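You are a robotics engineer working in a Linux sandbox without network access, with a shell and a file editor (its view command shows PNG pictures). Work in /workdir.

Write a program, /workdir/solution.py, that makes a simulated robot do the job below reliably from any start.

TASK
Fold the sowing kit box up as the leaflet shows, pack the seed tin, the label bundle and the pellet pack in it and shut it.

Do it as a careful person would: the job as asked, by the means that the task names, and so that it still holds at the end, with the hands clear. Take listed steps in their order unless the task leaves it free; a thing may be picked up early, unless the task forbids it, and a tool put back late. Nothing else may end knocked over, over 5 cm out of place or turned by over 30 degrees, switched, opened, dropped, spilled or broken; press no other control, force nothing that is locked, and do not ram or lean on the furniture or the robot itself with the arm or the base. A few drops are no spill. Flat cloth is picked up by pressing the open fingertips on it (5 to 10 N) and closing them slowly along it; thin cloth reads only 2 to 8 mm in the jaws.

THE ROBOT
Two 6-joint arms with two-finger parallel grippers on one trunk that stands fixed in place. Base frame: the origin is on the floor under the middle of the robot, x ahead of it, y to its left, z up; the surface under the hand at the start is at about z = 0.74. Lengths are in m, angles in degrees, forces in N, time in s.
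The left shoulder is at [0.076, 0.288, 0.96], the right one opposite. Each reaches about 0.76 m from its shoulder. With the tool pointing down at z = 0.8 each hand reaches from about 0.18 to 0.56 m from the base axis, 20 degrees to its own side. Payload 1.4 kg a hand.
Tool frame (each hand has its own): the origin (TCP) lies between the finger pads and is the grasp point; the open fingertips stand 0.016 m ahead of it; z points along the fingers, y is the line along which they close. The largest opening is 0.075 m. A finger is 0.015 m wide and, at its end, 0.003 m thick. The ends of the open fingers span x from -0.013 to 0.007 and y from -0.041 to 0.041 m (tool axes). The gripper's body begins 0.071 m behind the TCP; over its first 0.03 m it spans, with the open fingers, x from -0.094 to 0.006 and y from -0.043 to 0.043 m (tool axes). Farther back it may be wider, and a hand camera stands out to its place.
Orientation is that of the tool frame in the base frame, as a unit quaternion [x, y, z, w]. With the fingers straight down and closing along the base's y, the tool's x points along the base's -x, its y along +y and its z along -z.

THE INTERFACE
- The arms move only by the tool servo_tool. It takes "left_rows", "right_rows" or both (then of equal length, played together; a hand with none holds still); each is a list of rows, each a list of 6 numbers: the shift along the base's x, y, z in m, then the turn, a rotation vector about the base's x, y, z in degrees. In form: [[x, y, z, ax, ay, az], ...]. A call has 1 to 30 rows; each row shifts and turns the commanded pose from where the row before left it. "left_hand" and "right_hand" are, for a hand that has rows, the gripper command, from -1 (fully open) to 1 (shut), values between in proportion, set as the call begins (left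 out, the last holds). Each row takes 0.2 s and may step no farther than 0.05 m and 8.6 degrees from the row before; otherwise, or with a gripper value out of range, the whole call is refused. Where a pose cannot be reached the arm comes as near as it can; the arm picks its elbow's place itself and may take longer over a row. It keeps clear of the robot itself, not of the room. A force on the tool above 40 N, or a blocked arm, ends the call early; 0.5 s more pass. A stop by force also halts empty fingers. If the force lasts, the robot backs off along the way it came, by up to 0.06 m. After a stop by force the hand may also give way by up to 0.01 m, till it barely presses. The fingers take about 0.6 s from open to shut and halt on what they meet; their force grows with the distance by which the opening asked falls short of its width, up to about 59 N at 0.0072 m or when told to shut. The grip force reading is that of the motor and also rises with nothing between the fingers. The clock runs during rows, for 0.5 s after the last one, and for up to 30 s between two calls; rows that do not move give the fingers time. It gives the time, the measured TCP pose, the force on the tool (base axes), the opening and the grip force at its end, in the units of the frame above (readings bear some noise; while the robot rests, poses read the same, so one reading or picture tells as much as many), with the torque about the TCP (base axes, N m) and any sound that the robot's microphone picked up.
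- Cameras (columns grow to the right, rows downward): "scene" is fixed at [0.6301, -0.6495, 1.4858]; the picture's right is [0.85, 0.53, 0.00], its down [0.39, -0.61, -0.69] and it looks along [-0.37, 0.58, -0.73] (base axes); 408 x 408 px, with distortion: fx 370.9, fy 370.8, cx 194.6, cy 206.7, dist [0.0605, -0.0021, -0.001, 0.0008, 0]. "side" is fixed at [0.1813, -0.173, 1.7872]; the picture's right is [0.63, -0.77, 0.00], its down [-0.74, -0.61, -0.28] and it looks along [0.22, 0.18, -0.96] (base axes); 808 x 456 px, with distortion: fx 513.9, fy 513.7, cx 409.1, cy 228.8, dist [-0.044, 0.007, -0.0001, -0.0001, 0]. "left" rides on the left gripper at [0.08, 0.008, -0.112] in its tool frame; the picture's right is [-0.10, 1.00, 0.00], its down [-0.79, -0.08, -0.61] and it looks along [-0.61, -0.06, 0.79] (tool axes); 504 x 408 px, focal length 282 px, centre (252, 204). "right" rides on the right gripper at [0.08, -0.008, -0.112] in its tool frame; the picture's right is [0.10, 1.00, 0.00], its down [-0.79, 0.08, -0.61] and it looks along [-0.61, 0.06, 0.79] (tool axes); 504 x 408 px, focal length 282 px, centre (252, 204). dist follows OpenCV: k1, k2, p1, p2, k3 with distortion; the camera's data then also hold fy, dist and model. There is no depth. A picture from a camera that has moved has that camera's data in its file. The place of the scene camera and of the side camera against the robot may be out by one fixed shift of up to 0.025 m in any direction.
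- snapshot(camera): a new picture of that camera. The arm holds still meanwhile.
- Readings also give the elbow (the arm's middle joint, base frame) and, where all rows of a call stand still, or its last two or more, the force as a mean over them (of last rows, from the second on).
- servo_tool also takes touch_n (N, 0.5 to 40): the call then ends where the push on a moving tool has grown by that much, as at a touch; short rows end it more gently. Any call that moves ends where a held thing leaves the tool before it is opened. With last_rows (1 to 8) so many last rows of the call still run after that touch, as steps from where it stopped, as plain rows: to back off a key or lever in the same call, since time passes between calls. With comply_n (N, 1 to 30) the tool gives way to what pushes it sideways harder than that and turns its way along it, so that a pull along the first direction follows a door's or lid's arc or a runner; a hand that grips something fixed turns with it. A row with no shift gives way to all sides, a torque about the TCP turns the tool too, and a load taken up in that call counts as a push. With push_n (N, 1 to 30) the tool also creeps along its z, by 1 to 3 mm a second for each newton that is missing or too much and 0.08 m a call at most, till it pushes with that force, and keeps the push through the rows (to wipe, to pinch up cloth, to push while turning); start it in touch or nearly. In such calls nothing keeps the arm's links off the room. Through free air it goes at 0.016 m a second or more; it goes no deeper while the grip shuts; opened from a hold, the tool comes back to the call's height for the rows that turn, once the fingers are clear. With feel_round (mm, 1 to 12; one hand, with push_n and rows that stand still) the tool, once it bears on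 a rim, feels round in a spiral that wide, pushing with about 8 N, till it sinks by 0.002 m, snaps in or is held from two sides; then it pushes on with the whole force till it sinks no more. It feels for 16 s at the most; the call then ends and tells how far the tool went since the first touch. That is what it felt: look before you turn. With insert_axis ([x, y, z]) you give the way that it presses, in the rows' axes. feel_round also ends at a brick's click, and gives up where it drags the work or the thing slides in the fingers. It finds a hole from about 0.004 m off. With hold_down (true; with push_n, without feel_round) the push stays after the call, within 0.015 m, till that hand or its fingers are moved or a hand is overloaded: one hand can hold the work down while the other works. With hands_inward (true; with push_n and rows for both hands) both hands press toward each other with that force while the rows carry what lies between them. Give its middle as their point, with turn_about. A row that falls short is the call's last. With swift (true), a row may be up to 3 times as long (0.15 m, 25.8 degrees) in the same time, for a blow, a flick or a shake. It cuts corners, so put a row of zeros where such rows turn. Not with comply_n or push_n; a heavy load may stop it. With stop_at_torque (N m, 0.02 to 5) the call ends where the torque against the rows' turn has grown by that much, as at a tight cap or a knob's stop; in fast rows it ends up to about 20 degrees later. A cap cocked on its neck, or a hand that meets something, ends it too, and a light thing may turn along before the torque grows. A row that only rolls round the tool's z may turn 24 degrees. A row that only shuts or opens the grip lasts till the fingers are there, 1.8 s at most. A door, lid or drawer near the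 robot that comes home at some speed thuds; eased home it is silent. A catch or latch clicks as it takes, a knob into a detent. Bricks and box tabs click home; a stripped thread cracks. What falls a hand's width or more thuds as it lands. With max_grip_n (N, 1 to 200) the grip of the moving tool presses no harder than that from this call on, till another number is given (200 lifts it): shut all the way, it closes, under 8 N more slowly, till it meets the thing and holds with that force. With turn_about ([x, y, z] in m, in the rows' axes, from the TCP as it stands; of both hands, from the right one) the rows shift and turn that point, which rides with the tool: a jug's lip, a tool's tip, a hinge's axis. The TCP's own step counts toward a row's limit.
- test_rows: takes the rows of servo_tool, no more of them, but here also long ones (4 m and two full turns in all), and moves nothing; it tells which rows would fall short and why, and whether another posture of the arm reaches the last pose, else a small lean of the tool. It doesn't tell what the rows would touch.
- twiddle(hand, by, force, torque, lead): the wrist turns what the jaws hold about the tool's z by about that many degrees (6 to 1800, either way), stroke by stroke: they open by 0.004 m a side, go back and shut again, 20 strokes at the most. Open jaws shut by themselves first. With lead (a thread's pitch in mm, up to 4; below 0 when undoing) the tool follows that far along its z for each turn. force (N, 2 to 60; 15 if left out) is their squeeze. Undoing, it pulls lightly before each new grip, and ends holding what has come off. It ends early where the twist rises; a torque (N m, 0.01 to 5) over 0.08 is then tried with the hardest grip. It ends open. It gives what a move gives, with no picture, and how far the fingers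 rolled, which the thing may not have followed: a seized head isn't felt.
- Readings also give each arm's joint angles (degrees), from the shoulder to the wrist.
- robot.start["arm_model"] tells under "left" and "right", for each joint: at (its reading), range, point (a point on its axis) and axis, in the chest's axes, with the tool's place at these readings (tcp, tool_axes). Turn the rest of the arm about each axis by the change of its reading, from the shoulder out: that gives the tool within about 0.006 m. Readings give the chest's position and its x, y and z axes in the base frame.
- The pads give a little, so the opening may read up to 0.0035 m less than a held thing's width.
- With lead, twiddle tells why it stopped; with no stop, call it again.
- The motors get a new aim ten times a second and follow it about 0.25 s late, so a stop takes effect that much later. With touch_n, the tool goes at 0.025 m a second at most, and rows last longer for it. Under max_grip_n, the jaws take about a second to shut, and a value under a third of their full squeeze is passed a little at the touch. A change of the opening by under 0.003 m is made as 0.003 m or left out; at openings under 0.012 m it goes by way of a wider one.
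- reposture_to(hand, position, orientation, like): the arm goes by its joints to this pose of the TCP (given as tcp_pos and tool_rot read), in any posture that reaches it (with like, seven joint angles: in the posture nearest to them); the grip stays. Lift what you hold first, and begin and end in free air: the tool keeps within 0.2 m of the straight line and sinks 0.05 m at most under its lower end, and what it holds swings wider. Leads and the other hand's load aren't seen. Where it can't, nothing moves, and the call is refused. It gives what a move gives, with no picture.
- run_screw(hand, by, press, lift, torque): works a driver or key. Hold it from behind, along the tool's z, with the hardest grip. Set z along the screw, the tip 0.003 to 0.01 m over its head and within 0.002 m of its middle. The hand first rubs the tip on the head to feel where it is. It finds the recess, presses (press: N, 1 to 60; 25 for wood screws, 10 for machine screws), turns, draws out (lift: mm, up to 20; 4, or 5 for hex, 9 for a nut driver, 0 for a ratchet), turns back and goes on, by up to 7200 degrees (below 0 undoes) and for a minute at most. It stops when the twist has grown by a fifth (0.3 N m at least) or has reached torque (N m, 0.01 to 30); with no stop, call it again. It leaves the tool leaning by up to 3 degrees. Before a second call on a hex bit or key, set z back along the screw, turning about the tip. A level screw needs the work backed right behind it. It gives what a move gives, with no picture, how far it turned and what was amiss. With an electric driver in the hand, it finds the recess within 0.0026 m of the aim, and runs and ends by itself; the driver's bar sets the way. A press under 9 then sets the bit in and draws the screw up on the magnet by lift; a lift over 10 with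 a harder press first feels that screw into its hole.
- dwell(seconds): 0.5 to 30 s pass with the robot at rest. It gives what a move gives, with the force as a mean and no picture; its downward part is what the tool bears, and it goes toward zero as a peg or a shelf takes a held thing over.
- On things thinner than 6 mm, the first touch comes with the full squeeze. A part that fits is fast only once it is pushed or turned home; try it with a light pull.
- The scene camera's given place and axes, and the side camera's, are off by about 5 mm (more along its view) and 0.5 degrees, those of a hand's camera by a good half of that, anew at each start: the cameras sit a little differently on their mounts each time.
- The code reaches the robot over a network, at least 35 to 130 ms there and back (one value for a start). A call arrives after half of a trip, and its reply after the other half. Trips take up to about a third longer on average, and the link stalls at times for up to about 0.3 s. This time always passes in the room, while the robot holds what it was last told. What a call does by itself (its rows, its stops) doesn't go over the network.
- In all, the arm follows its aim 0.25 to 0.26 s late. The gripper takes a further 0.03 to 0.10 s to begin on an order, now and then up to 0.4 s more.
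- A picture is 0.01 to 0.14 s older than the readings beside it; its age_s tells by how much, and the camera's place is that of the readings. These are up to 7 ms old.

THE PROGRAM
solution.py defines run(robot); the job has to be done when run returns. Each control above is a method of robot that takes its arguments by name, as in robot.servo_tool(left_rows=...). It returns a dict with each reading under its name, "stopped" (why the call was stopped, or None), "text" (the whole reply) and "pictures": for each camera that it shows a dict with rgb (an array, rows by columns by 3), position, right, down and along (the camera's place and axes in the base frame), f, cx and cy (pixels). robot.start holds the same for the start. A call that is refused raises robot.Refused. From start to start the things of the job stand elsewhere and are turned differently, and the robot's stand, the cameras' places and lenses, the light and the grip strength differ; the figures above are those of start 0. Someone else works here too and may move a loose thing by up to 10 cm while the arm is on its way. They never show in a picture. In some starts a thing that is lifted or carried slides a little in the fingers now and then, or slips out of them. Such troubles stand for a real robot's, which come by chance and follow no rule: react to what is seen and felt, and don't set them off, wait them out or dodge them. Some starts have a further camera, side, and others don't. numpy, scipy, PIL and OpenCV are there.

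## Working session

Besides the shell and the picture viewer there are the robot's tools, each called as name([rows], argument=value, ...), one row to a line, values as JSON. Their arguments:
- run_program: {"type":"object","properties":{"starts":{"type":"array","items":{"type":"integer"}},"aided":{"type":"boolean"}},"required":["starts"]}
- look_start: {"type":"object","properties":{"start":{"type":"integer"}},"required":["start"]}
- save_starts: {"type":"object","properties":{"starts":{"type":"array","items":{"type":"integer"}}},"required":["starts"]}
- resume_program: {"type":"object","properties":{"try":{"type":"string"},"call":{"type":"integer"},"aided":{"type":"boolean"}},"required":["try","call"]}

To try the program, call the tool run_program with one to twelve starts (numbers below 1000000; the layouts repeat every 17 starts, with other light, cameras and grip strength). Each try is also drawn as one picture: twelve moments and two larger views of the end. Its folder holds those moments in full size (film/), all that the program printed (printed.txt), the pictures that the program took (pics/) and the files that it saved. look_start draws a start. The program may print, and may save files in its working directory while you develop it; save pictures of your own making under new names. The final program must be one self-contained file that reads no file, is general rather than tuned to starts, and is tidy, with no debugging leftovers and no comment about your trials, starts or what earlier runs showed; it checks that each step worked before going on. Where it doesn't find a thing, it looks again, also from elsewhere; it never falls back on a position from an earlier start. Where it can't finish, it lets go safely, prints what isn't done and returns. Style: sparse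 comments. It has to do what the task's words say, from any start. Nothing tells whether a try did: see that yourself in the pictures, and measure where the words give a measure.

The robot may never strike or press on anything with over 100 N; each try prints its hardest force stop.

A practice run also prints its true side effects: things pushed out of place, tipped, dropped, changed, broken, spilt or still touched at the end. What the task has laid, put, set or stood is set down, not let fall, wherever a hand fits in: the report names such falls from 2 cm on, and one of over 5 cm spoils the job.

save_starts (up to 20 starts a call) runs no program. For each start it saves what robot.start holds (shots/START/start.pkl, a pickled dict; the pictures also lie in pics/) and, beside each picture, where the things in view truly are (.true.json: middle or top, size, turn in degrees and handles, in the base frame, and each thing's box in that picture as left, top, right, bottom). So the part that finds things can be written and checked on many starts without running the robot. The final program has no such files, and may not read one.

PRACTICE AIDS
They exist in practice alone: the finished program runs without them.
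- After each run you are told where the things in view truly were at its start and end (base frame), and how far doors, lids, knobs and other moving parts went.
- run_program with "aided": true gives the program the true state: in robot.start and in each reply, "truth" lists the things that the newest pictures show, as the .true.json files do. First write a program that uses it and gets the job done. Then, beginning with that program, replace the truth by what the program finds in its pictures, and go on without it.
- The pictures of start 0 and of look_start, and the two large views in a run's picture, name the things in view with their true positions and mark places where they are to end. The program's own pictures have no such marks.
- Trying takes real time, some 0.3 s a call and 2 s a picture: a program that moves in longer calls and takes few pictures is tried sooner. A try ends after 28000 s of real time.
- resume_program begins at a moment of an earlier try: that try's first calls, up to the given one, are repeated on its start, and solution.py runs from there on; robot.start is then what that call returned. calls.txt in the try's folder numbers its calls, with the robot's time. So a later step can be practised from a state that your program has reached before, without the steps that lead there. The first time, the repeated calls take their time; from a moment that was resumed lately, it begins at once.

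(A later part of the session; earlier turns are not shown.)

```bash
cd /workdir && cat src/f_two.py
```

```text
    def stances(self, hand, spots, states, press):
        """Ways to press on the card with shut fingers, the best first: quality, joints, place, axes and corner."""
        places = self.box.world(np.c_[spots, np.full(len(spots), CARD)])
        q, margin = ik(hand, places[:, None] - apply(UPRIGHT, LOWEST), UPRIGHT)
        spot, i = np.nonzero((margin > 7) & (self.on_table(places) > 0.015)[:, None])
        q = q[spot, i]
        room = np.minimum(np.minimum(margin[spot, i] - 4, 20), self.rooms(hand, q, 0, raised(states)))
        quality = room - 0.3 * spot - 8 * (1 + UPRIGHT[i, 2, 2]) - np.maximum(press - most_press(hand, q, LOWEST[i]), 0)
        best = np.argsort(np.where(room > 3, -quality, np.inf))[:min((room > 3).sum(), 300)]
        return quality[best], q[best], places[spot[best]], UPRIGHT[i[best]], LOWEST[i[best]]

    def pair(self, works, spots, states, press, push, what):
        """The best way for one hand to work while the other holds against its push.
        Works are (room, cost, hand, joints, aimed joints, width, result)."""
        best, result, holds = -np.inf, None, {}
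        works = [(room, cost + self.whim(), *rest) for room, cost, *rest in works]
        for room, cost, hand, q, aims, width, value in sorted(works, key=lambda w: w[1] - worth(w[0]))[:120]:
            other = OTHER[hand]
            if worth(room) - cost <= best:
                break
            if other not in holds:
                quality, joints, *stance = self.stances(other, spots, states, press)
                aimed = pressing(other, *stance, press, -0.65 * push * (1, 1, 0))
                holds[other] = np.minimum(quality, joint_room(aimed) + 4), arm_spheres(other, joints, 0), arm_spheres(other, aimed, 0), stance
            quality, spheres, aimed, (places, R, corners) = holds[other]
            middle = fk(hand, q)[0].mean(0)
            twist = np.abs(np.cross(middle - places, push)[:, 2])
            crossed = np.maximum(SIDE[hand] * (places[:, 1] - middle[1]) + 0.04, 0)
            merit = 0.4 * quality - 240 * np.maximum(twist - 0.25, 0) ** 2 - 100 * crossed - 8 - cost
            k = np.flatnonzero(worth(room) + merit > best)
            if len(k):
                way = np.vstack([q, *[moved(hand, q[n], 0.06 * EZ) for n in (0, len(q) // 2)]])
                gap = np.minimum(sphere_gap(arm_spheres(hand, way, width), spheres[k]).min(0) - 0.012,
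                                 sphere_gap(arm_spheres(hand, aims, width), aimed[k]).min(0) + 0.002)
                total = worth(np.minimum(500 * gap, room)) + merit[k]
                if total.max() > best:
                    best, i = total.max(), k[np.argmax(total)]
                    result = value, (other, places[i], R[i], corners[i], press), best
        if result is None:
            raise OutOfReach(f'no way to reach {what} with both hands')
        return result

    def hold(self, hand, place, R, point, press):
        arms = self.arms
        self.travel(hand, solve(hand, place + 0.07 * EZ, R, point), 0)
        lead = arms.settle(hand, place + 0.008 * EZ, R, point, 0.003)
        arms.move(hand, solve(hand, place + lead, R, point, -3 * EZ), step=0.004)
        place = np.r_[arms.point(hand, point)[:2], place[2]]
        arms.move(hand, pressing(hand, place, R, point, press), step=0.012)
        self.holder = hand, place, R, point, press
        self.held_at = arms.point(hand, point)

    def let_go(self):
        if not self.holder:
            return
        hand, place, R, point, _ = self.holder
        self.holder = None
        place = np.r_[self.arms.point(hand, point)[:2], place[2]]
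        self.arms.move(hand, [solve(hand, place + h * EZ, R, point) for h in (0, 0.02, 0.07)], step=0.02)

    def slid(self):
        hand, _, _, point, _ = self.holder
        return (self.arms.point(hand, point) - self.held_at) * (1, 1, 0)

    def bear(self, hand, path, push, width=None, share=0.65, **options):
        """Moves the working hand while the holding one takes up its push."""
        other, place, R, corner, press = self.holder
        paths = {hand: path, other: [pressing(other, place, R, corner, press, -share * push * (1, 1, 0))]}
        self.arms.run(paths, None if width is None else {hand: width}, **{'step': 0.012, **options})

    def follow(self, hand, places, R, point, forces, widths=None, limit=14, stride=0.008, **options):
        """Leads a point of the tool along places on the box, a stride ahead of where it has got to."""
        arms = self.arms
        way = np.r_[0, np.cumsum(np.linalg.norm(np.diff(places, axis=0), axis=1))]
        lead, felt, goal, stuck = np.zeros(6), forces[0], 0, 0
        for _ in range(int(2 * way[-1] / stride) + 6):
            aim = solve(hand, places[goal] + self.slid(), R[goal], point[goal], forces[goal]) + lead
            self.bear(hand, [aim], felt, None if widths is None else widths[goal], **options)
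            here, felt = arms.point(hand, point[goal]) - self.slid(), arms.force(hand, point[goal])
            at = np.argmin(np.linalg.norm(places - here, axis=1))
            say('      err', goal, at, fmt((places[goal] - here) @ self.box.axes * 1e3, 0), 'slid', fmt(self.slid() @ self.box.axes * 1e3, 0), 'ff', fmt(forces[goal] @ self.box.axes), 'felt', fmt(felt @ self.box.axes))
            stuck += np.linalg.norm(felt) > limit or -felt[2] > most_press(hand, arms.joints(hand), point[goal]) - 1
            if way[at] > way[-1] - 0.0015 or stuck > 1:
                break
            if not stuck:
                lead += 0.75 * (solve(hand, places[goal] + self.slid(), R[goal], point[goal]) - arms.joints(hand))
                goal = min(np.searchsorted(way, way[at] + stride), len(way) - 1)
        return at

    def touching(self, box, name, spot, R, shape):
        """Where the tool must be to touch the outer face of a panel with its nose over a spot; and the point that touches."""
        _, crease, out, outline = PANELS[name]
        axes, t = box.frames()[name]
        local = axes.T @ R
        p = np.r_[spot, 0] - local @ shape[0]
        points = p[:, None] + shape @ np.swapaxes(local, 1, 2)
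        over = ((points[..., :2] > outline.min(0) - 0.007) & (points[..., :2] < outline.max(0) + 0.007)).all(-1)
        depth = np.where(over, points[..., 2], -1)
        p[:, 2] -= depth.max(1)
        weight = np.exp((depth - depth.max(1, keepdims=True)) / 0.0005)
        return p @ axes.T + t, (weight @ shape) / weight.sum(1, keepdims=True)

    def pushing(self, box, creases, place):
        """The force at a place that holds these creases as the box has them."""
        levers = [np.cross(axis, place - point) for point, axis in map(box.hinge, creases)]
        moments = [self.box.spring(n, box.angles[n]) for n in creases]
        return np.linalg.lstsq(np.r_[levers, 0.006 * np.eye(3)], np.r_[moments, 0, 0, 0], rcond=None)[0]

    def take_hold(self, stance):
        self.park(OTHER[stance[0]])
        self.hold(*stance)

    def push(self, name, states, spot, creases, spots, press=20):
        """Pushes a panel through these states with shut fingers."""
        box, arms = self.box, self.arms
        angles = vec(*[s.angles[name] for s in states])
        way = box.hinge(name)[1][2]
        turns = (0, 0.45, 0.8) if abs(way) > 0.5 else (0,)
        azimuth, tilt, spin, turn = grid(range(0, 360, 45), (0, 15, 30, 42), range(0, 360, 30), turns)
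        shape, works = finger_points(0), []
        for hand in HANDS:
            keep = np.arange(len(spin))
            score = np.full(len(spin), 20.0)
            cost = 0.08 * tilt
            joints = np.zeros((len(spin), 6, 6))
            for k, n in enumerate(np.linspace(0, len(states) - 1, 6).round().astype(int)):
                R = leaning(azimuth[keep], tilt[keep], spin[keep] + way * turn[keep] * angles[n])
                p, point = self.touching(states[n], name, spot, R, shape)
                joints[keep, k], margin = ik(hand, p, R)
                ok = margin > 4
                keep, margin, point = keep[ok], margin[ok], point[ok]
                room = self.rooms(hand, joints[keep, k], 0, states[n].slabs([name]), tip=-1)
                score[keep] = np.minimum(score[keep], np.minimum(margin, room))
                stand_off = apply(R[ok], point - NOSE) @ states[n].frames()[name][0][:, 2]
                cost[keep] += (140 if k < 4 else 50) * np.maximum(stand_off - 0.008, 0)
                keep = keep[score[keep] > 2]
            works += [(score[i], cost[i], hand, joints[i], joints[i], 0, (hand, i)) for i in keep]
        middle = states[len(states) // 2]
        place = middle.frames()[name][0] @ np.r_[spot, 0] + middle.frames()[name][1]
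        (hand, i), stance, _ = self.pair(works, spots, states[::len(states) // 4], press, self.pushing(middle, creases, place), 'the ' + name)
        say(name, hand, azimuth[i], tilt[i], spin[i], turn[i], 'hold', stance[0], fmt(box.local(stance[1]) * 1e3), fmt(-stance[2][:, 2], 2))
        R = leaning(azimuth[i], tilt[i], spin[i] + way * turn[i] * angles)
        p, point = map(np.concatenate, zip(*[self.touching(s, name, spot, r[None], shape) for s, r in zip(states, R)]))
        places = p + apply(R, point)
        say('   contact', fmt(np.linalg.norm(point - NOSE, axis=1)[::6] * 1e3, 0), fmt([1e3 * (r @ (c - NOSE)) @ s.frames()[name][0][:, 2] for r, c, s in zip(R, point, states)][::6], 0))
        forces = [0.8 * self.pushing(s, creases, c) for s, c in zip(states, places)]
        self.take_hold(stance)
        start = places[0] - 0.016 * states[0].frames()[name][0][:, 2]
        self.travel(hand, solve(hand, start + 0.05 * EZ, R[0], point[0]), 0)
        arms.move(hand, solve(hand, start, R[0], point[0]), step=0.015)
        self.follow(hand, places, R, point, forces)
        back = np.flatnonzero(angles > rest_after(angles[-1]) - 35)[::-4]
        path = [solve(hand, places[k], R[k], point[k]) for k in back]
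        last = back[-1]
        arms.move(hand, path + [solve(hand, places[last] + 0.05 * EZ, R[last], point[last])], step=0.02)

    def fold_ear(self, name, bend, spots):
        box = self.box
        side, crease, out, _ = PANELS[name]
        spot = vec(np.sign(crease[0]) * 0.099, crease[1] + 0.044 * out[1])
        states = [box.bent({name: a, side: np.interp(a, (0, 40, 150), (box.angles[side], min(box.angles[side], 81), min(box.angles[side], 81) - 4))}) for a in np.linspace(box.angles[name], bend, 49)]
        self.push(name, states, spot, [name], spots)
        self.box = box.bent({name: rest_after(bend)})

    def right_side(self, name, spots):
        box = self.box
        states = [box.bent({name: a}) for a in np.linspace(box.angles[name], 92, 13)]
        self.push(name, states, vec(np.sign(PANELS[name][1][0]) * 0.118, 0), [name], spots)

    def astride_works(self, out, states, places, rolls, points, widths, forces, skip, cost=0.0):
        """The ways to lead a finger along places with the jaws across a crease."""
        works = []
        for hand, flip, lean in itertools.product(HANDS, (1, -1), range(-40, 41, 10)):
            R, point = self.astride_tool(out, rolls, points, flip, lean)
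            q, margin = ik(hand, places - apply(R, point), R)
            if margin.min() > 3:
                aims = solve(hand, places, R, point, forces)
                room = min(self.rooms(hand, a, w, s.slabs(skip)) for a, w, s in zip(q, widths, states))
                room = min(room, margin.min(), joint_room(aims).min() + 4, 500 * trunk_gap(arm_spheres(hand, aims, WIDE)).min() + 4, 20)
                works.append((room, 0.15 * abs(lean) + cost, hand, q, aims, np.mean(widths), (hand, flip, lean, q)))
        return works

    def astride_tool(self, out, rolls, points, flip, lean):
        corner = low_corner(self.box.axes @ astride(out, 0, lean, flip))
        return self.box.axes @ astride(out, rolls, lean, flip), points * (1, flip, 1) + corner * EX

    def edge_path(self, name, states, spot, rolls, widths, bites):
        """How the outer finger carries a flap by its edge through these states, its tip so far below that edge."""
        _, crease, out, _ = PANELS[name]
        frames = [s.frames()[name] for s in states]
        edge = crease + spot * np.cross(out, EZ) + reach_of(name) * out - CARD / 2 * EZ
        edges, radial = vec(*[t + R @ edge for R, t in frames]), vec(*[R @ out for R, _ in frames])
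        slope = wrap(np.degrees(np.arctan2(radial[:, 2], radial @ self.box.axes @ out)) - 90) + 90
        bites = np.minimum(bites, np.where(slope < 90, (edges[:, 2] - TABLE - 0.004) / cosd(rolls), 1))
        down = np.where((slope > 90 + rolls)[:, None], radial, rot(self.box.hinge(name)[1], rolls) @ EZ)
        return edges - bites[:, None] * down, np.c_[0 * widths, widths / 2, 0 * widths + TIP], edges, radial

    def wall_path(self, name, angles, spot, last_roll):
        states = [self.box.bent({name: a}) for a in angles]
        rolls, widths = np.interp(angles, (50, 130), (-10, last_roll)), np.interp(angles, (45, 90), (0.05, 0.02))
        places, points, edges, radial = self.edge_path(name, states, spot, rolls, widths, np.interp(angles, (80, 130), (0.015, 0.008)))
        forces = vec(*[0.8 * self.pushing(s, [name], p) for s, p in zip(states, edges)])
        return states, places, rolls, points, widths, forces - np.interp(angles, (20, 55), (4.5, 0))[:, None] * radial

    def fold_over(self, name, bend, spots, holds):
        """Bends a flap whose edge is off the table right over, so that it springs back to upright."""
        arms, out = self.arms, PANELS[name][2]
        works = []
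        for spot, last_roll in itertools.product(spots, (-25, -10, 10)):
            path = self.wall_path(name, np.linspace(self.box.angles[name], bend, 7), spot, last_roll)
            found = self.astride_works(out, *path, self.box.flat() + [name], 0.05 * abs(last_roll + 10) + 40 * abs(spot - spots[0]))
            works += [(*w[:6], (*w[6], spot, last_roll)) for w in found]
        (hand, flip, lean, q, spot, last_roll), stance, _ = self.pair(works, holds, path[0], 16, path[5][1], 'the ' + name)
        say(name, hand, flip, lean, spot, last_roll, 'hold', stance[0], fmt(self.box.local(stance[1]) * 1e3), fmt(-stance[2][:, 2] @ self.box.axes, 2))
        self.take_hold(stance)
        angles = np.linspace(self.box.angles[name], bend, 61)
        states, places, rolls, points, widths, forces = self.wall_path(name, angles, spot, last_roll)
        R, point = self.astride_tool(out, rolls, points, flip, lean)
        self.come_to(hand, places[0] + 0.01 * self.box.axes @ out, R[0], point[0], widths[0])
        at = self.follow(hand, places, R, point, forces, widths, limit=27)
        back = np.flatnonzero((angles > min(rest_after(angles[at]) - 15, angles[at] - 8)) & (angles <= angles[at]))[::-4]
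        self.leave(hand, places[back], R[back], point[back], 0.04)
        self.box = self.box.bent({name: max(rest_after(angles[at]), self.box.angles[name])})

    def come_to(self, hand, place, R, point, width):
        self.travel(hand, solve(hand, place + self.slid() + 0.06 * EZ, R, point), width)
        self.arms.settle(hand, place + self.slid(), R, point, 0.003)

    def leave(self, hand, places, R, point, width=None):
        path = [solve(hand, p + self.slid(), r, c) for p, r, c in zip(places, R, point)]
        self.bear(hand, path + [solve(hand, places[-1] + self.slid() + 0.055 * EZ, R[-1], point[-1])], np.zeros(3), width, step=0.02)

    def front(self, wall, over):
        top = np.interp(over, (0, 120, 180), (0, 25, 65))
        return self.box.but(front_wall=wall, wall_top=top, inner_wall=over - top)

    def raise_front(self, holds):
        arms, angles = self.arms, self.box.angles
        first, begun = angles['front wall'], angles['wall top'] + angles['inner wall']
        wall = np.linspace(first, 92, 61)
        states = [self.front(a, np.interp(a, (first, first + 12, 92), (begun, max(begun, 42), max(begun, 58)))) for a in wall]
        rolls, widths = 0 * wall - 25, 0 * wall + 0.04
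        places, points, edges, _ = self.edge_path('inner wall', states, 0, rolls, widths, np.interp(wall, (40, 70), (0.026, 0.018)))
        forces = vec(*[0.8 * self.pushing(s, FRONT, p) for s, p in zip(states, edges)])
        path = [a[::10] for a in (states, places, rolls, points, widths, forces)]
        (hand, flip, lean, q), stance, _ = self.pair(self.astride_works(-EY, *path, FRONT), holds, path[0], 14, forces[30], 'the front wall')
        say('front', hand, flip, lean, 'hold', stance[0], fmt(self.box.local(stance[1]) * 1e3), fmt(-stance[2][:, 2] @ self.box.axes, 2))
        self.take_hold(stance)
        R, point = self.astride_tool(-EY, rolls, points, flip, lean)
        self.come_to(hand, places[0] - 0.012 * self.box.axes[:, 1], R[0], point[0], 0.04)
        at = self.follow(hand, places, R, point, forces, widths, limit=9, stride=0.012)
        back = np.arange(at, min(at - 1, 14), -4)
        self.leave(hand, places[back], R[back], point[back])
        self.box = self.front(rest_after(wall[at]), 25)

    def roll_path(self):
        """The inner fingertip bears on the inner wall while the outer finger comes to back the front wall.
        A wall that is curled already is first pushed upright by the outer finger."""
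        angles, axes = self.box.angles, self.box.axes
        first, begun = angles['front wall'], angles['wall top'] + angles['inner wall']
        curled = begun > 75
        bent = min(begun, 125) if curled else max(begun + 22, 50)
        over = np.r_[np.interp(range(30), (18, 29), (min(begun, bent), bent)), np.linspace(bent, 150, 32)[1:]]
        wall = np.interp(over, (55, 85, 125, 145), (91, 85, 85, 89))
        wall[:30] = np.linspace(first, wall[29], 30)
        rolls = np.interp(over, (100, 150), (-25, 0))
        states = [self.front(a, b) for a, b in zip(wall, over)]
        places = self.on_panel(states, 'inner wall', np.interp(over, (90, 150), (-0.165, -0.17)))
        jaws = axes @ astride(-EY, rolls, 0, 1)
        outside = np.stack([self.on_panel(states, 'front wall', 0 * wall + y) for y in np.linspace(-0.08, -0.1255, 24)], 1)
        spans = (outside - places[:, None]) @ jaws
        widths = np.where(spans[..., 2] < 0.003, spans[..., 1], 0).max(1)
        forces = vec(*[0.8 * self.pushing(s, FRONT[int(k > 26):], p) for k, (s, p) in enumerate(zip(states, places))])
        backed = np.clip((over - 110) / 25, 0, 1)[:, None]
        forces = forces * (1 - backed) - 4 * backed * EZ
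        if curled:
            tips = self.on_panel(states, 'front wall', 0 * wall - 0.115)
            share = np.interp(range(61), (29, 40), (1, 0))
            places += share[:, None] * (tips - WIDE * jaws[..., 1] - places)
            forces += share[:, None] * (vec(*[0.8 * self.pushing(s, FRONT[:1], p) for s, p in zip(states, tips)]) - forces)
            widths += share * (WIDE - widths)
        else:
            widths = np.maximum(widths, np.interp(over, (90, 135), (0.056, 0.03), right=0))
        points = np.c_[0 * widths, -widths / 2 - np.interp(over, (60, 120), (0.003, 0)), 0 * widths + TIP]
        return (states, places, rolls, points, widths, forces), over

    def roll_front(self, holds):
        """Rolls the wall over the ears, squeezes it shut and rocks it, lightly held, till its tabs drop into their slots."""
        arms, box = self.arms, self.box
        whole, over = self.roll_path()
        _, places, rolls, points, widths, forces = whole
        path = [a[::10] for a in whole]
        works = [(w[0], 4 * w[1], *w[2:]) for w in self.astride_works(-EY, *path, FRONT + ['left front ear', 'right front ear', 'base'])]
        (hand, flip, lean, q), stance, total = self.pair(works, holds, path[0], 14, path[5][3], 'the front wall')
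        say('roll', round(total, 1), hand, flip, lean, 'hold', stance[0], fmt(self.box.local(stance[1]) * 1e3), fmt(-stance[2][:, 2] @ self.box.axes, 2))
        self.take_hold(stance)
        R, point = self.astride_tool(-EY, rolls, points, flip, lean)
        self.come_to(hand, places[0] - 0.014 * box.axes[:, 1] + 0.004 * EZ, R[0], point[0], widths[0])
        at = self.follow(hand, places, R, point, forces, widths, limit=11, max_grip_n=22)
        if over[at] < 118:
            back = np.arange(at, -1, -5)
            self.leave(hand, places[back], R[back], point[back], WIDE)
            return
        axis, R = box.hinge('front wall')[1], R[-1]
        place = box.world(vec(0, -0.0732, min(arms.point(hand, NOSE)[2] - TABLE, 0.022))) + self.slid()
        self.bear(hand, [solve(hand, place, R, NOSE, -2 * EZ)] * 5, np.zeros(3), 0, max_grip_n=50)
        say('  squeezed', round(arms.jaws(hand, 0, 50) * 1e3, 1))
        place = np.r_[arms.point(hand, NOSE)[:2], TABLE + 0.011]
        arms.jaws(hand, 0.0125)
        for roll, press in ((4, 5), (8, 7), (12, 7), (14, 8), (8, 7), (4, 7), (0, 3)):
            self.bear(hand, [solve(hand, place, rot(axis, roll) @ R, NOSE, -press * EZ)] * 2, np.zeros(3))
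        place = arms.point(hand, NOSE) + 0.003 * EZ
        arms.move(hand, solve(hand, place, R, NOSE))
        arms.jaws(hand, 0.06)
        arms.move(hand, [solve(hand, place + h * EZ, rot(axis, roll) @ R, NOSE) for h, roll in ((0.03, 0), (0.08, -15))], step=0.015)
        self.box, self.seated = box.but(front_wall=90, wall_top=78, inner_wall=102), False

    def seat_front(self):
        """Presses on top of the rolled wall, so that its tabs click home."""
        box, options = self.box, []
        place = box.world(vec(0, -0.072, 0.052))
        for hand, azimuth, tilt, spin in itertools.product(HANDS, range(0, 360, 45), (0, 10, 20), (90, 270)):
            R = box.axes @ leaning(azimuth, tilt, spin)
            q, margin = ik(hand, place - R @ NOSE, R)
            keywords = dict(width=0, other=arm_spheres(OTHER[hand], PARK[OTHER[hand]], WIDE))
            options.append((0.3 * tilt + max(25 - most_press(hand, q, NOSE), 0), hand, q[None], margin, keywords, (hand, R)))
        hand, R = self.choose(options, 'the top of the front wall')
        self.take_hold((hand, place, R, NOSE, 6))
        for press in (12, 19, 26):
            self.arms.move(hand, pressing(hand, self.holder[1], R, NOSE, press), step=0.012)
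        self.box, self.seated = box.but(front_wall=90, wall_top=87, inner_wall=92), True

    def lift_edge(self, name, spots):
        """One fingertip pins the card at a crease while the other catches the flap's edge and rolls it up."""
        arms, box = self.arms, self.box
        _, crease, out, _ = PANELS[name]
        inset, reach = 0.003, reach_of(name)
        width, span = reach + inset + 0.012, reach * cosd(box.angles[name]) - 0.005
        parked = {h: arm_spheres(OTHER[h], PARK[OTHER[h]], WIDE) for h in HANDS}

        def pad(R, flip, opening, share=1.0):
            return vec(low_corner(R), -flip * (opening / 2 + 0.001) * (2 * share - 1), TIP)

        options = []
        for hand, flip, lean, spot, top in itertools.product(HANDS, (1, -1), range(-30, 31, 10), spots, (55, 48, 42)):
            place = box.world(crease + spot * np.cross(out, EZ) - inset * out + CARD / 2 * EZ)
            R = box.axes @ astride(out, np.linspace(-3, top, 4), lean, flip)
            point = pad(R[0], flip, width)
            q, margin = ik(hand, place - R @ point, R)
            if margin.min() > 2 and self.on_table(place) > 0.016:
                aims = pressing(hand, place, R, point, 20)
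                margin = min(margin.min(), joint_room(aims).min() + 3, 500 * trunk_gap(arm_spheres(hand, aims, WIDE)).min())
                weak = max(19 - most_press(hand, q[0], point), 0)
                cost = 0.25 * abs(lean) + 30 * abs(spot - spots[0]) + 1.5 * weak + (55 - top) ** 2 / 30
                keywords = dict(width=width, slabs=box.slabs(box.flat() + [name]), other=parked[hand])
                options.append((cost, hand, q, margin, keywords, (hand, flip, lean, top, place)))
        hand, flip, lean, top, place = self.choose(options, 'the ' + name)
        top = PEAK or top
        say('lift', name, hand, flip, lean, top, fmt(box.local(place) * 1e3))
        axis, R = box.hinge(name)[1], box.axes @ astride(out, -2.6, lean, flip)

        def at(place, roll, opening, press, share=1.0):
            axes, point = rot(axis, roll) @ R, pad(R, flip, opening, share)
            return pressing(hand, place + axes @ (point - pad(R, flip, opening)), axes, point, press)

        def anchor():
            return arms.point(hand, pad(R, flip, arms.width(hand)))

        self.park(OTHER[hand])
        self.travel(hand, at(place + 0.06 * EZ, 0, width, 0), width)
        lead = arms.settle(hand, place + 0.008 * EZ, R, pad(R, flip, width))
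        arms.move(hand, at(place + lead, 0, width, 2), step=0.004)
        arms.move(hand, at(np.r_[anchor()[:2], place[2]], 0, width, 19, 0.6), step=0.012)
        place = np.r_[anchor()[:2], place[2]] + 0.004 * box.axes @ out
        arms.move(hand, [at(place, 0, span, 19, 0.7)] * 3, span, step=0.003, max_grip_n=26)
        say('  closed', round(arms.width(hand) * 1e3, 1), round(arms.reading[hand + '_grip_force']), 'asked', round(span * 1e3, 1))
        arms.move(hand, [at(anchor(), 0, span, 19, 0.85)] * 3, 0, max_grip_n=15)
        held = arms.width(hand)
        say('  shut', round(held * 1e3, 1), round(arms.reading[hand + '_grip_force']))
        place, roll = anchor(), (top + 3) * (held > span - 0.009)
        arms.move(hand, [at(place, a, held, 19) for a in np.linspace(0, roll, 14)[1:]])
        say('  rolled', round(arms.width(hand) * 1e3, 1), round(arms.reading[hand + '_grip_force']), 'ANGLE', TRUTH(self, name))
        arms.move(hand, at(anchor(), roll, width, 5), width, step=0.003, max_grip_n=200)
        place = anchor() - 0.004 * box.axes @ out
        arms.move(hand, [at(place + h * EZ, roll * share, width, 0) for h, share in ((0.006, 1), (0.012, 0.6), (0.03, 0.2), (0.07, 0))])
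        self.box = box.bent({name: 17})
```

```bash
cd /workdir && cat > dev/l1.py <<'E'
import sys,re
for run in sys.argv[1:]:
    print('==',run); cur=None
    for l in open(f'runs/{run}/out.txt'):
        l=l.rstrip()
        if l.startswith('lift ') : cur=l[5:]
        elif l.startswith('  closed'): cur+=' |c'+l[8:].replace(' asked','/')
        elif l.startswith('  shut'): cur+=' |s'+l[6:]
        elif l.startswith('  rolled'): print(cur+' |r'+l[8:])
        elif 'TROUBLE' in l or 'REACH' in l: print(l[:150])
E
python3 dev/l1.py 064_start13 064_start16 064_start8; sed -n 14,32p runs/064_start6/out.txt | cut -c1-250
```

```text
== 064_start13
left side right 1 30 12 [-78.5 -0.0 3.0] |c 44.4 0/ 43.8 |s 43.2 11 |r 0.0 3 ANGLE 0.0
left side right 1 20 12 [-78.5 30.0 3.0] |c 43.6 2/ 43.8 |s 42.8 12 |r 36.8 0 ANGLE 0.0
REACH no way to reach the left side
right side right -1 -30 12 [78.5 -0.0 3.0] |c 46.4 12/ 43.8 |s 46.4 12 |r 46.0 10 ANGLE 14.6
right side right -1 -30 12 [78.5 -30.0 3.0] |c 45.6 14/ 43.8 |s 45.6 13 |r 44.8 9 ANGLE 14.0
right side right -1 -30 48 [78.5 0.0 3.0] |c 46.4 11/ 43.8 |s 46.4 10 |r 8.4 0 ANGLE 1.9
inner wall right -1 -10 12 [-20.0 -128.5 3.0] |c 44.4 13/ 41.3 |s 44.0 12 |r 43.6 11 ANGLE 14.2
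inner wall right -1 -10 12 [0.0 -128.5 3.0] |c 42.4 6/ 41.3 |s 41.6 13 |r 41.6 12 ANGLE 13.8
inner wall right -1 -20 48 [-20.0 -128.5 3.0] |c 42.4 6/ 41.3 |s 40.0 10 |r 0.0 6 ANGLE 0.1
left lid wing left 1 -20 12 [-74.0 211.0 3.0] |c 37.6 10/ 35.7 |s 37.6 10 |r 37.2 14 ANGLE 14.7
left lid wing left 1 -20 12 [-74.0 211.0 3.0] |c 38.4 12/ 35.7 |s 38.4 12 |r 38.0 10 ANGLE 15.3
left lid wing left 1 -20 42 [-74.0 211.0 3.0] |c 38.4 11/ 35.7 |s 38.4 12 |r 5.6 0 ANGLE 3.9
right lid wing left -1 0 12 [74.0 211.0 3.0] |c 38.0 12/ 35.7 |s 38.0 12 |r 37.6 11 ANGLE 16.2
right lid wing left -1 0 12 [74.0 211.0 3.0] |c 38.0 13/ 35.7 |s 38.0 13 |r 37.6 11 ANGLE 16.6
right lid wing left -1 0 55 [74.0 211.0 3.0] |c 39.2 15/ 35.7 |s 39.2 15 |r 36.0 10 ANGLE 60.4
lid flap left 1 10 12 [0.0 264.6 3.0] |c 40.0 13/ 37.5 |s 40.0 13 |r 39.6 10 ANGLE 15.5
lid flap left 1 10 12 [-0.0 264.6 3.0] |c 42.8 12/ 37.5 |s 40.0 11 |r 39.6 9 ANGLE 15.9
lid flap left 1 10 48 [0.0 264.6 3.0] |c 39.6 12/ 37.5 |s 39.6 12 |r 35.6 13 ANGLE 52.7
== 064_start16
left side left 1 10 12 [-78.5 0.0 3.0] |c 46.1 6/ 43.8 |s 44.0 14 |r 44.0 14 ANGLE 14.8
left side left 1 10 12 [-78.5 0.0 3.0] |c 46.3 12/ 43.8 |s 46.3 11 |r 45.9 9 ANGLE 14.8
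left side left 1 10 48 [-78.5 -30.0 3.0] |c 44.7 11/ 43.8 |s 44.4 11 |r 43.3 12 ANGLE 49.9
right side left -1 0 12 [78.5 -30.0 3.0] |c 45.6 9/ 43.8 |s 45.6 9 |r 44.9 12 ANGLE 14.2
TROUBLE stopped in row 4 (left hand): the force on the tool passed its limit at 40 N (the readings are from after the stop); the commanded pose is now
right side left -1 0 42 [78.5 -0.0 3.0] |c 46.3 11/ 43.8 |s 46.2 11 |r 44.4 15 ANGLE 46.5
inner wall left 1 0 12 [-0.0 -128.5 3.0] |c 44.5 14/ 41.3 |s 44.5 14 |r 44.0 11 ANGLE 14.1
inner wall left 1 0 12 [-0.0 -128.5 3.0] |c 44.1 14/ 41.3 |s 44.1 14 |r 43.5 11 ANGLE 14.1
inner wall left 1 0 48 [0.0 -128.5 3.0] |c 44.8 15/ 41.3 |s 44.7 15 |r 42.6 10 ANGLE 50.2
left lid wing right -1 0 12 [-74.0 186.0 3.0] |c 37.9 13/ 35.7 |s 37.9 13 |r 37.4 9 ANGLE 15.0
left lid wing right -1 0 12 [-74.0 211.0 3.0] |c 37.4 10/ 35.7 |s 37.2 11 |r 37.1 9 ANGLE 15.9
left lid wing right -1 0 48 [-74.0 211.0 3.0] |c 38.2 12/ 35.7 |s 38.2 12 |r 35.6 12 ANGLE 52.6
right lid wing right 1 0 12 [74.0 211.0 3.0] |c 38.4 15/ 35.7 |s 38.4 14 |r 37.8 12 ANGLE 14.7
right lid wing right 1 0 12 [74.0 186.0 3.0] |c 38.8 15/ 35.7 |s 38.6 14 |r 38.2 12 ANGLE 14.5
right lid wing right 1 0 48 [74.0 186.0 3.0] |c 38.5 13/ 35.7 |s 38.5 12 |r 35.6 11 ANGLE 51.0
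lid flap right -1 0 12 [20.0 264.6 3.0] |c 40.5 14/ 37.5 |s 40.5 13 |r 39.9 10 ANGLE 16.0
lid flap right -1 0 12 [20.0 264.6 3.0] |c 39.2 10/ 37.5 |s 39.2 9 |r 38.6 13 ANGLE 16.4
lid flap right -1 0 48 [20.0 264.6 3.0] |c 39.1 10/ 37.5 |s 39.1 9 |r 36.4 9 ANGLE 52.8
== 064_start8
left side right 1 10 12 [-78.5 30.0 3.0] |c 46.8 4/ 43.8 |s 45.9 14 |r 45.6 11 ANGLE 14.2
left side right 1 0 12 [-78.5 -30.0 3.0] |c 46.5 14/ 43.8 |s 46.5 14 |r 45.7 9 ANGLE 14.9
REACH no way to reach the left side
right side right -1 -10 12 [78.5 -30.0 3.0] |c 46.0 15/ 43.8 |s 46.0 15 |r 45.7 12 ANGLE 14.7
right side right -1 -20 12 [78.5 0.0 3.0] |c 45.4 9/ 43.8 |s 45.4 10 |r 23.1 0 ANGLE 0.1
right side right -1 -20 48 [78.5 -0.0 3.0] |c 46.4 12/ 43.8 |s 46.4 13 |r 0.0 16 ANGLE 5.5
inner wall right -1 -10 12 [20.0 -128.5 3.0] |c 43.0 13/ 41.3 |s 38.5 11 |r 24.1 0 ANGLE 0.1
inner wall right -1 -10 12 [-0.0 -128.5 3.0] |c 43.3 11/ 41.3 |s 43.0 10 |r 41.5 13 ANGLE 14.9
inner wall right -1 -10 48 [-0.0 -128.5 3.0] |c 43.9 17/ 41.3 |s 43.5 14 |r 42.1 14 ANGLE 50.8
left lid wing left -1 0 12 [-74.0 211.0 3.0] |c 37.5 14/ 35.7 |s 37.5 14 |r 37.0 12 ANGLE 14.8
left lid wing left -1 0 12 [-74.0 211.0 3.0] |c 38.5 16/ 35.7 |s 38.5 16 |r 38.1 13 ANGLE 15.1
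left lid wing left -1 0 42 [-74.0 211.0 3.0] |c 39.4 18/ 35.7 |s 38.1 15 |r 36.2 13 ANGLE 45.0
right lid wing left 1 0 12 [74.0 211.0 3.0] |c 37.8 12/ 35.7 |s 37.6 10 |r 37.0 16 ANGLE 15.0
right lid wing left 1 0 12 [74.0 211.0 3.0] |c 37.5 12/ 35.7 |s 37.5 12 |r 37.0 10 ANGLE 15.0
right lid wing left 1 0 48 [74.0 211.0 3.0] |c 37.6 13/ 35.7 |s 37.5 13 |r 35.8 12 ANGLE 51.9
lid flap left 1 0 12 [-20.0 264.6 3.0] |c 41.8 13/ 37.5 |s 40.4 14 |r 39.8 11 ANGLE 15.7
lid flap left 1 10 12 [-0.0 264.6 3.0] |c 39.3 14/ 37.5 |s 39.3 13 |r 38.9 10 ANGLE 16.5
lid flap left 1 0 48 [-20.0 264.6 3.0] |c 40.4 13/ 37.5 |s 40.4 14 |r 36.3 10 ANGLE 53.0
LOOK #78 t156 cpu0.2 box 419 -46 1.2 err -0.2 -0.4 0.2 
STEP measure the blank 1
CALIBRATE #98 t204 cpu1.2 box 419 -47 1.0 err -0.4 -0.8 0.1  ed tin[-2 -0] bundle[0 1]-0 t pack[3 -3]6
  rig [-0.3 0.4 -0.1 -3.3 1.4 0.5 -14.8 -1.6 1.0 0.2 -0.7 -1.1 0.1 1.5 -0.1 -0.1 0.0] [-0.4 0.4 -0.1 1.5 2.1 -0.8 5.8 -5.3 -2.2 -0.2 -0.6 2.6 -0.0 -2.6 -0.1 0.3 -0.0]
lift left side right 1 20 12 [-78.5 -30.0 3.0]
  closed 46.4 0 asked 43.8
  shut 42.5 9
  rolled 41.8 13 ANGLE 13.1
#108 R[-114 -30 12] w58 f[-1 -1 0] stopped in row 2 (right hand): the force on the tool passed its limit at 40 N (the readings are from after the stop); the
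TROUBLE stopped in row 2 (right hand): the force on the tool passed its limit at 40 N (the readings are from after the stop); the commanded pose is now the measured one
lift left side right 1 20 12 [-78.5 -30.0 3.0]
  closed 60.3 20 asked 43.8
  shut 59.9 17
  rolled 19.3 0 ANGLE 0.1
lift left side right 1 20 42 [-78.5 0.0 3.0]
  closed 56.3 18 asked 43.8
  shut 55.6 14
  rolled 0.0 34 ANGLE 0.3
== box 405 -48 0.1 
```

```bash
cd /workdir && cat src/c_arms.py src/e_job.py src/j_main.py
```

```text
class Trouble(Exception):
    pass


class OutOfReach(Trouble):
    pass


class Arms:
    """Both arms, moved along paths of joint readings."""

    def __init__(self, robot):
        self.robot = robot
        self.reading = robot.start
        MEASURED.update(NOMINAL)
        self.aim = {h: self.read(h) for h in HANDS}
        self.adrift = dict.fromkeys(HANDS, 0)
        self.fleeing = False

    def read(self, hand):
        return vec(*self.reading[hand + '_tcp_pos']), Rot.from_quat(self.reading[hand + '_tool_rot']).as_matrix()

    def width(self, hand):
        return self.reading[hand + '_width']

    def joints(self, hand):
        return ik(hand, *self.read(hand), NOMINAL)[0]

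    def aimed(self, hand):
        return ik(hand, *self.aim[hand], NOMINAL)[0]

    def pose(self, hand):
        return fk(hand, self.joints(hand))

    def point(self, hand, point):
        p, R = self.pose(hand)
        return p + R @ point

    def spheres(self, hand):
        return arm_spheres(hand, self.joints(hand), self.width(hand))

    def force(self, hand, point):
        """The force that the hand puts on what it touches, from how far the joints give."""
        q = self.joints(hand)
        weight = 1 / vec(0.5, 0.5, 0.5, 0.07, 0.07, 0.07)
        torque = STIFFNESS * np.radians(self.aimed(hand) - q)
        return np.linalg.lstsq(jacobian(hand, q, point) * weight[:, None], weight * torque, rcond=None)[0]

    def run(self, paths, widths=None, step=0.03, turn=6.0, carry=False, **options):
        """Plays the paths together. Card that slips from between the fingers is no reason to stop."""
        at = dict(self.aim)
        rows, knots = {h: [] for h in paths}, []
        for i in range(max(len(path) for path in paths.values())):
            moves = {}
            for h, path in paths.items():
                p, R = fk(h, path[min(i, len(path) - 1)], NOMINAL)
                moves[h] = np.r_[p - at[h][0], rotvec(R @ at[h][1].T)]
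                at[h] = p, R
            size = max(max(np.linalg.norm(m[:3]) / step, np.linalg.norm(m[3:]) / turn) for m in moves.values())
            n = max(int(np.ceil(size - 1e-6)), 1)
            knots += [i] * n
            for h, m in moves.items():
                rows[h] += [(m / n).tolist()] * n
        grips = {h + '_hand': float(np.clip(1 - 2 * w / WIDE, -1, 1)) for h, w in (widths or {}).items()}
        for first in range(0, len(knots), 30):
            self.reading = self.robot.servo_tool(**{h + '_rows': r[first:first + 30] for h, r in rows.items()}, **grips, **options)
            stop = self.reading['stopped']
            if stop:
                done = knots[first + int((re.findall(r'row (\d+)', stop) or [1])[0]) - 1]
                rest = {h: paths[h][min(done, len(paths[h]) - 1):] if h in paths else [self.aimed(h)] for h in HANDS}
                self.aim, self.adrift = {h: self.read(h) for h in HANDS}, dict.fromkeys(HANDS, 0)
                if carry or 'left the tool' not in stop:
                    raise Trouble(stop)
                return self.run(rest, widths, step, turn, **options)
            for h in paths:
                short = ''.join(str(v) for k, v in self.reading.items() if k.startswith(h + ' hand out'))
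                self.adrift[h] += sum(float(m) + float(d) / 500 for m, d in re.findall(r'by ([\d.]+) m and ([\d.]+) deg', short))
        self.aim = at
        if max(self.adrift[h] for h in paths) > 0.015 and not self.fleeing:
            raise Trouble('an arm fell short of its way')

    def rehome(self, hand, q):
        """Goes to a posture by an absolute order, after which the aim is known exactly again."""
        p, R = fk(hand, q, NOMINAL)
        self.reading = self.robot.reposture_to(hand=hand, position=p.tolist(), orientation=Rot.from_matrix(R).as_quat().tolist())
        self.aim[hand], self.adrift[hand] = self.read(hand) if self.reading['stopped'] else (p, R), 0

    def move(self, hand, path, width=None, **options):
        self.run({hand: np.atleast_2d(path)}, None if width is None else {hand: width}, **options)

    def jaws(self, hand, width, force=200, wait=4):
        """Opens or shuts the jaws where the hand is and waits till they rest."""
        self.move(hand, [self.aimed(hand)] * wait, width, max_grip_n=force)
        for _ in range(5):
            before = self.width(hand)
            self.move(hand, [self.aimed(hand)])
            if abs(self.width(hand) - before) < 0.0007:
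                break
        return self.width(hand)

    def settle(self, hand, where, R, point, tolerance=0.0012, lead=0, **options):
        """Brings a point of the tool to a place in free air and returns the aim's lead."""
        for _ in range(5):
            self.move(hand, solve(hand, where + lead, R, point), step=0.015, **options)
            error = where - self.point(hand, point)
            if np.linalg.norm(error * (1, 1, 0.4)) < tolerance:
                break
            lead = lead + 0.6 * error
        return lead


def solve(hand, where, R, point, force=None):
    """Joint angles that put a point of the tool somewhere, and press there with a force."""
    q = ik(hand, where - apply(R, point), R)[0]
    return q if force is None else q + np.degrees(apply(jacobian(hand, q, point), force) / STIFFNESS)


def most_press(hand, q, point):
    """The hardest push down that keeps the aim near enough to the tool for the arm not to count as blocked."""
    J = jacobian(hand, q, point)
    return 0.085 / np.linalg.norm((J * (J[..., 2] / STIFFNESS)[..., None]).sum(-2), axis=-1)


def pressing(hand, where, R, point, press, push=0):
    q = solve(hand, where, R, point)
    J = jacobian(hand, q, point)
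    give = apply(J, push - np.minimum(press, most_press(hand, q, point))[..., None] * EZ) / STIFFNESS
    return q + np.degrees(give) / np.maximum(np.linalg.norm((J * give[..., None]).sum(-2), axis=-1, keepdims=True) / 0.087, 1)


PARK = {'left': vec(15, 0, 100, 60, 0, 0), 'right': vec(-15, 0, 100, 60, 0, 0)}
FRONT = ['front wall', 'wall top', 'inner wall']
NOSE = vec(0.0015, 0, TIP)
CORNERS = np.array([NOSE + (x, y, 0) for x in (-0.0055, 0.0055) for y in (-0.003, 0.003)])
GRASP = vec(0, 0, 0.012)
GRIP = 18
SLIP = 0.26
INSIDE = [(0, 0.04), (0.03, 0.04), (-0.03, 0.04), (0, 0.025)]
FLOOR = [(0, -0.015), (0, -0.03), (0, 0), (0.02, -0.02), (-0.02, -0.02)]
DRAG_SPOTS = [('base', (0, 0)), ('lid', (0, 0.2)), ('front wall', (0, -0.1)), ('inner wall', (0, -0.155)), ('lid', (0, 0.25)),
              ('back wall', (0, 0.1)), ('lid', (0.05, 0.2)), ('lid', (-0.05, 0.2)), ('base', (0.04, -0.02)), ('base', (-0.04, -0.02))]
PLACES = {'seed tin': (-0.034, 0, 0), 'label bundle': (0, 0.047, 0), 'pellet pack': (0.03, -0.004, 90)}


def astride(out, roll, lean, flip):
    """Tool axes with the jaws across a crease: rolled about it and leant along it."""
    along = np.cross(out, EZ)
    z = -EZ * cosd(lean) + along * sind(lean)
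    return rot(along, roll) @ np.c_[np.cross(flip * out, z), flip * out, z]


def leaning(azimuth, tilt, spin):
    """Tool axes with the fingers down and the hand leant toward an azimuth."""
    return rot(EZ, azimuth) @ rot(EY, tilt) @ rot(EZ, spin - azimuth) @ DOWN


def upright_axes():
    R = leaning(*grid(range(0, 360, 45), (0, 15, 30, 42), range(0, 360, 30)))
    return R[np.unique(np.round(R.reshape(-1, 9), 3) + 0.0, axis=0, return_index=True)[1]]


UPRIGHT = upright_axes()
LOWEST = CORNERS[np.argmin(UPRIGHT[:, 2] @ CORNERS.T, axis=1)]


def low_corner(R):
    return 0.0015 + np.clip(-R[2, 0] * 0.05, -0.0055, 0.0055)


def moved(hand, q, shift):
    """Joint angles with the tool shifted, or raised at the shoulder where that is out of reach."""
    p, R = fk(hand, q)
    there, margin = ik(hand, p + shift, R)
    return there if margin > 1 else np.clip(q + vec(0, -150, 0, 0, 0, 0) * shift[2], *LIMITS.T)


def worth(room):
    """The first millimetres of room count most, and with none it cannot be done."""
    return np.where(room > 0, 20 * np.tanh(np.maximum(room, 0) / 9), -np.inf)


class Job:
    def __init__(self, robot):
        self.arms = Arms(robot)
        self.eyes = Eyes(self.arms)
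        self.box = Box(0.4, 0.15, 0)
        self.leaflet = Leaflet(vec(0.53, -0.15, TABLE), vec(0.53, 0.6, TABLE))
        self.table, self.home, self.items = None, None, {}
        self.holder, self.held_at, self.taken = None, None, None
        self.seated, self.calibrated, self.doing = False, False, 'find the box'
        self.slides, self.attempt, self.dice = 0, 1, np.random.default_rng(0)

    def rooms(self, hand, q, width, slabs=(), tip=0.012):
        """How much room each posture leaves to the trunk, the table, the leaflet and the things, in steps of 2 mm."""
        p, R = fk(hand, q)
        spheres = arm_spheres(hand, q, width)
        gap = np.minimum(trunk_gap(spheres), (spheres[..., 18:, 2] - spheres[..., 18:, 3]).min(-1) - TABLE)
        shape = hand_points(hand, round(width, 3))
        shape = shape[shape[:, 2] < TIP - tip]
        points = p[..., None, :] + shape @ np.swapaxes(R, -1, -2)
        gap = np.minimum(gap, ((points[..., 2] - TABLE) / np.clip((TIP - shape[:, 2]) / 0.1, 0.12, 1)).min(-1))
        gap = np.minimum(gap, self.leaflet.gap(spheres))
        slabs = list(slabs) + [item.slab() for name, item in self.items.items() if name != self.taken]
        return 500 * np.minimum(gap, 3 * (slab_gap(points, slabs) - 0.002))

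    def room(self, hand, q, width, slabs=(), other=None, tip=0.012):
        other = self.arms.spheres(OTHER[hand]) if other is None else other
        return min(self.rooms(hand, q, width, slabs, tip).min(), 500 * sphere_gap(arm_spheres(hand, q, width), other).min())

    def whim(self):
        """A cost that makes a new try go about it in another way."""
        return self.dice.uniform(0, 4 * min(self.attempt - 1, 3))

    def choose(self, options, what):
        """The option with most room. Each is (cost, hand, joints, margin, keywords for room, result)."""
        best, result = -np.inf, None
        options = [(cost + self.whim(), *rest) for cost, *rest in options]
        for cost, hand, q, margin, keywords, value in sorted(options, key=lambda o: o[0] - min(o[3], 20)):
            if min(margin, 20) - cost <= best or margin < 2:
                continue
            room = min(margin, 20, self.room(hand, q, **keywords))
            if room > 0 and room - cost > best:
                best, result = room - cost, value
        if result is None:
            raise OutOfReach(f'no way to reach {what}')
        return result

    def travel(self, hand, goal, width=None, rest=0):
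        """Through free air to the joint angles of the goal."""
        arms = self.arms
        start = arms.aimed(hand)
        opening = max(arms.width(hand), width or 0)

        aside = 0.07 * SIDE[hand] * EY
        vias = [[], [PARK[hand]]] + [[moved(hand, goal, aside + (x, 0, 0.03))] for x in (0, -0.05, 0.05)]
        best = None
        for height, via in itertools.product((0, 0.04, 0.08, 0.14), vias):
            knots = [start, moved(hand, start, height * EZ), *via, moved(hand, goal, height * EZ), goal]
            path = np.vstack([np.linspace(a, b, int(np.abs(b - a).max() / 5) + 2)[1:] for a, b in zip(knots, knots[1:])])
            room = min(self.room(hand, path, opening, self.box.slabs(), tip=-0.1), 12)
            if best is None or room - 0.03 * len(path) > best[0]:
                best = room - 0.03 * len(path), path, room
            if room == 12:
                break
        ends = self.room(hand, vec(start, goal), opening, self.box.slabs(), tip=-0.1)
        if best[2] < min(ends, 0) - 1:
            raise Trouble(f'no free way for the {hand} hand')
        arms.move(hand, np.vstack([best[1]] + [goal] * rest), width, step=0.045, turn=8, max_grip_n=200)

    def park(self, hand):
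        if np.abs(self.arms.aimed(hand) - PARK[hand]).max() > 3:
            self.travel(hand, PARK[hand])
        if self.arms.adrift[hand]:
            self.arms.rehome(hand, PARK[hand])

    def go_home(self):
        flat = [n for n in self.box.flat() if n != 'wall top']
        spots = [s for n, s in DRAG_SPOTS if n in flat and self.on_table(vec(self.box.world(vec(*s, 0)), self.home.world(vec(*s, 0)))).min() > 0.012]
        self.shift(self.home, spots)

    def astray(self):
        return max(abs(self.box.x - self.home.x) / 0.008, abs(self.box.y - self.home.y) / 0.018, abs(wrap(self.box.yaw - self.home.yaw)) / 3.5)

    def steps(self):
        """What is still to do, in order: what it is called, the action, the creases it changes and those it may stir."""
        a, do = self.box.angles, functools.partial
        sides = [('left', -1), ('right', 1)]
        walls = ['left side', 'right side']
        rolled = a['front wall'] > 80 and a['wall top'] + a['inner wall'] > 160
        if a['back wall'] + a['lid'] > 170:
            return
        for name in SIZES:
            if name not in self.items:
                yield f'find the {name}', do(self.search, name), None, None
        for name in SIZES:
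            if not self.packed(name) and a['lid'] < 8 and self.in_the_way(self.items[name]):
                yield f'put the {name} aside', do(self.put_aside, name), [], []
        if self.astray() > (3 if self.calibrated else 1) * max(self.slides - 2, 1) and a['lid'] < 8:
            yield 'slide the box within reach', self.go_home, [], []
        if not self.calibrated:
            yield 'measure the blank', self.calibrate, None, None
        if not rolled:
            for name in walls:
                if a[name] < 11:
                    yield f'lift the {name}', do(self.lift_edge, name, [0, 0.03, -0.03]), [name], []
            for word, s in sides:
                name, holds = f'{word} side', [(s * x, y) for y in (0.03, -0.03, 0.06, -0.06, 0.1, -0.1) for x in (-0.01, -0.04)]
                if a[name] < 65:
                    yield f'fold the {name} up', do(self.fold_over, name, 168, [0, 0.03, -0.03], holds), family(name), []
            if a['wall top'] + a['inner wall'] < 11:
                yield 'lift the inner wall', do(self.lift_edge, 'inner wall', [0, 0.02, -0.02]), ['inner wall'], FRONT[:1]
            for end, holds in (('front', [(0, 0.06), (0, 0.1), (0, 0.15), (0, 0.2)]), ('back', [(0, -0.1), (0, -0.15)])):
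                for word, _ in sides:
                    name = f'{word} {end} ear'
                    if a[name] < 62:
                        yield f'turn the {name} in', do(self.fold_ear, name, 155, holds), [name], [f'{word} side']
            for stage in ('before', 'after'):
                for name in walls:
                    if a[name] < 84:
                        yield f'push the {name} upright', do(self.right_side, name, INSIDE + [(0, 0.1), (0, 0.15), (0, -0.1)]), [], family(name)
                if a['front wall'] < 30:
                    yield 'fold the front wall up', do(self.raise_front, INSIDE), ['front wall', 'inner wall'], walls
            yield 'roll the front wall over the ears', do(self.roll_front, INSIDE), FRONT, walls
        if not self.seated:
            yield 'click the tabs home', self.seat_front, [], FRONT
        if a['back wall'] + a['lid'] < 12:
            for word, s in sides:
                name = f'{word} lid wing'
                if a[name] < 11:
                    yield f'lift the {name}', do(self.lift_edge, name, [-s * 0.013, s * 0.012]), [name], []
            if a['lid flap'] < 11:
                yield 'lift the lid flap', do(self.lift_edge, 'lid flap', [0, 0.02, -0.02]), ['lid flap'], []
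            for word, s in sides:
                name, holds = f'{word} lid wing', [(s * x, y) for y in (0.135, 0.16, 0.11) for x in (-0.06, -0.035, 0)]
                if a[name] < 90:
                    yield f'fold the {name} in', do(self.fold_over, name, 176, [-s * 0.013, s * 0.012], holds), [name], []
            if a['lid flap'] < 45:
                yield 'fold the lid flap in', do(self.fold_over, 'lid flap', 120, [0, 0.03, -0.03], [(0, 0.14), (0, 0.16), (0, 0.11)]), ['lid flap'], []
            yield 'lift the lid', do(self.lift_lid, FLOOR), ['back wall', 'lid'], ['lid flap']
        if a['back wall'] < 22:
            yield 'fold the back wall up', do(self.raise_back, FLOOR), ['back wall', 'lid'], ['lid flap']
        for name in SIZES:
            if not self.packed(name):
                yield f'pack the {name}', do(self.pack, name), [], ['base']
        yield 'shut the lid', self.shut_lid, ['back wall', 'lid'], ['lid flap']

    def recover(self):
        """Lets go of whatever the hands hold and takes them up out of the way."""
        arms = self.arms
        arms.fleeing, self.holder = True, None
        for hand in HANDS:
            with contextlib.suppress(Trouble):
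                q = arms.joints(hand)
                p, R = fk(hand, q)
                arms.move(hand, q, step=0.02)
                if arms.reading[hand + '_grip_force'] > 4 and arms.width(hand) > 0.002:
                    arms.jaws(hand, min(arms.width(hand) + 0.012, WIDE))
                if p[2] < TABLE + 0.12:
                    back = moved(hand, q, -0.05 * R[:, 2])
                    arms.move(hand, [back, moved(hand, back, 0.05 * EZ)], step=0.015)
        for hand in HANDS:
            with contextlib.suppress(Trouble):
                self.park(hand)
        arms.fleeing = False

    def work(self):
        self.survey()
        tries = collections.Counter()
        while step := next(self.steps(), None):
            self.doing, action, changed, loose = step
            tries[self.doing] += 1
            self.slides = self.slides + 1 if action == self.go_home else 0
            if tries[self.doing] > (30 if self.slides else 8):
                raise Trouble('every try failed')
            self.attempt = 1 if self.slides else tries[self.doing]
            say('STEP', self.doing, tries[self.doing])
            try:
                action()
            except OutOfReach as trouble:
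                say('REACH', trouble)
                if self.astray() < 1:
                    self.home = self.homes()[tries[self.doing] % 5]
                self.go_home()
                changed, loose = [], []
            except Trouble as trouble:
                say('TROUBLE', trouble)
                self.recover()
            self.attempt = 1
            if changed is not None:
                self.look(changed, [n for n in loose if n != 'base'])
        for hand in HANDS:
            self.park(hand)


def run(robot):
    job = Job(robot)
    try:
        job.work()
    except Trouble as trouble:
        job.recover()
        print(f'Not done: could not {job.doing} ({trouble}), nor what follows it.')
```

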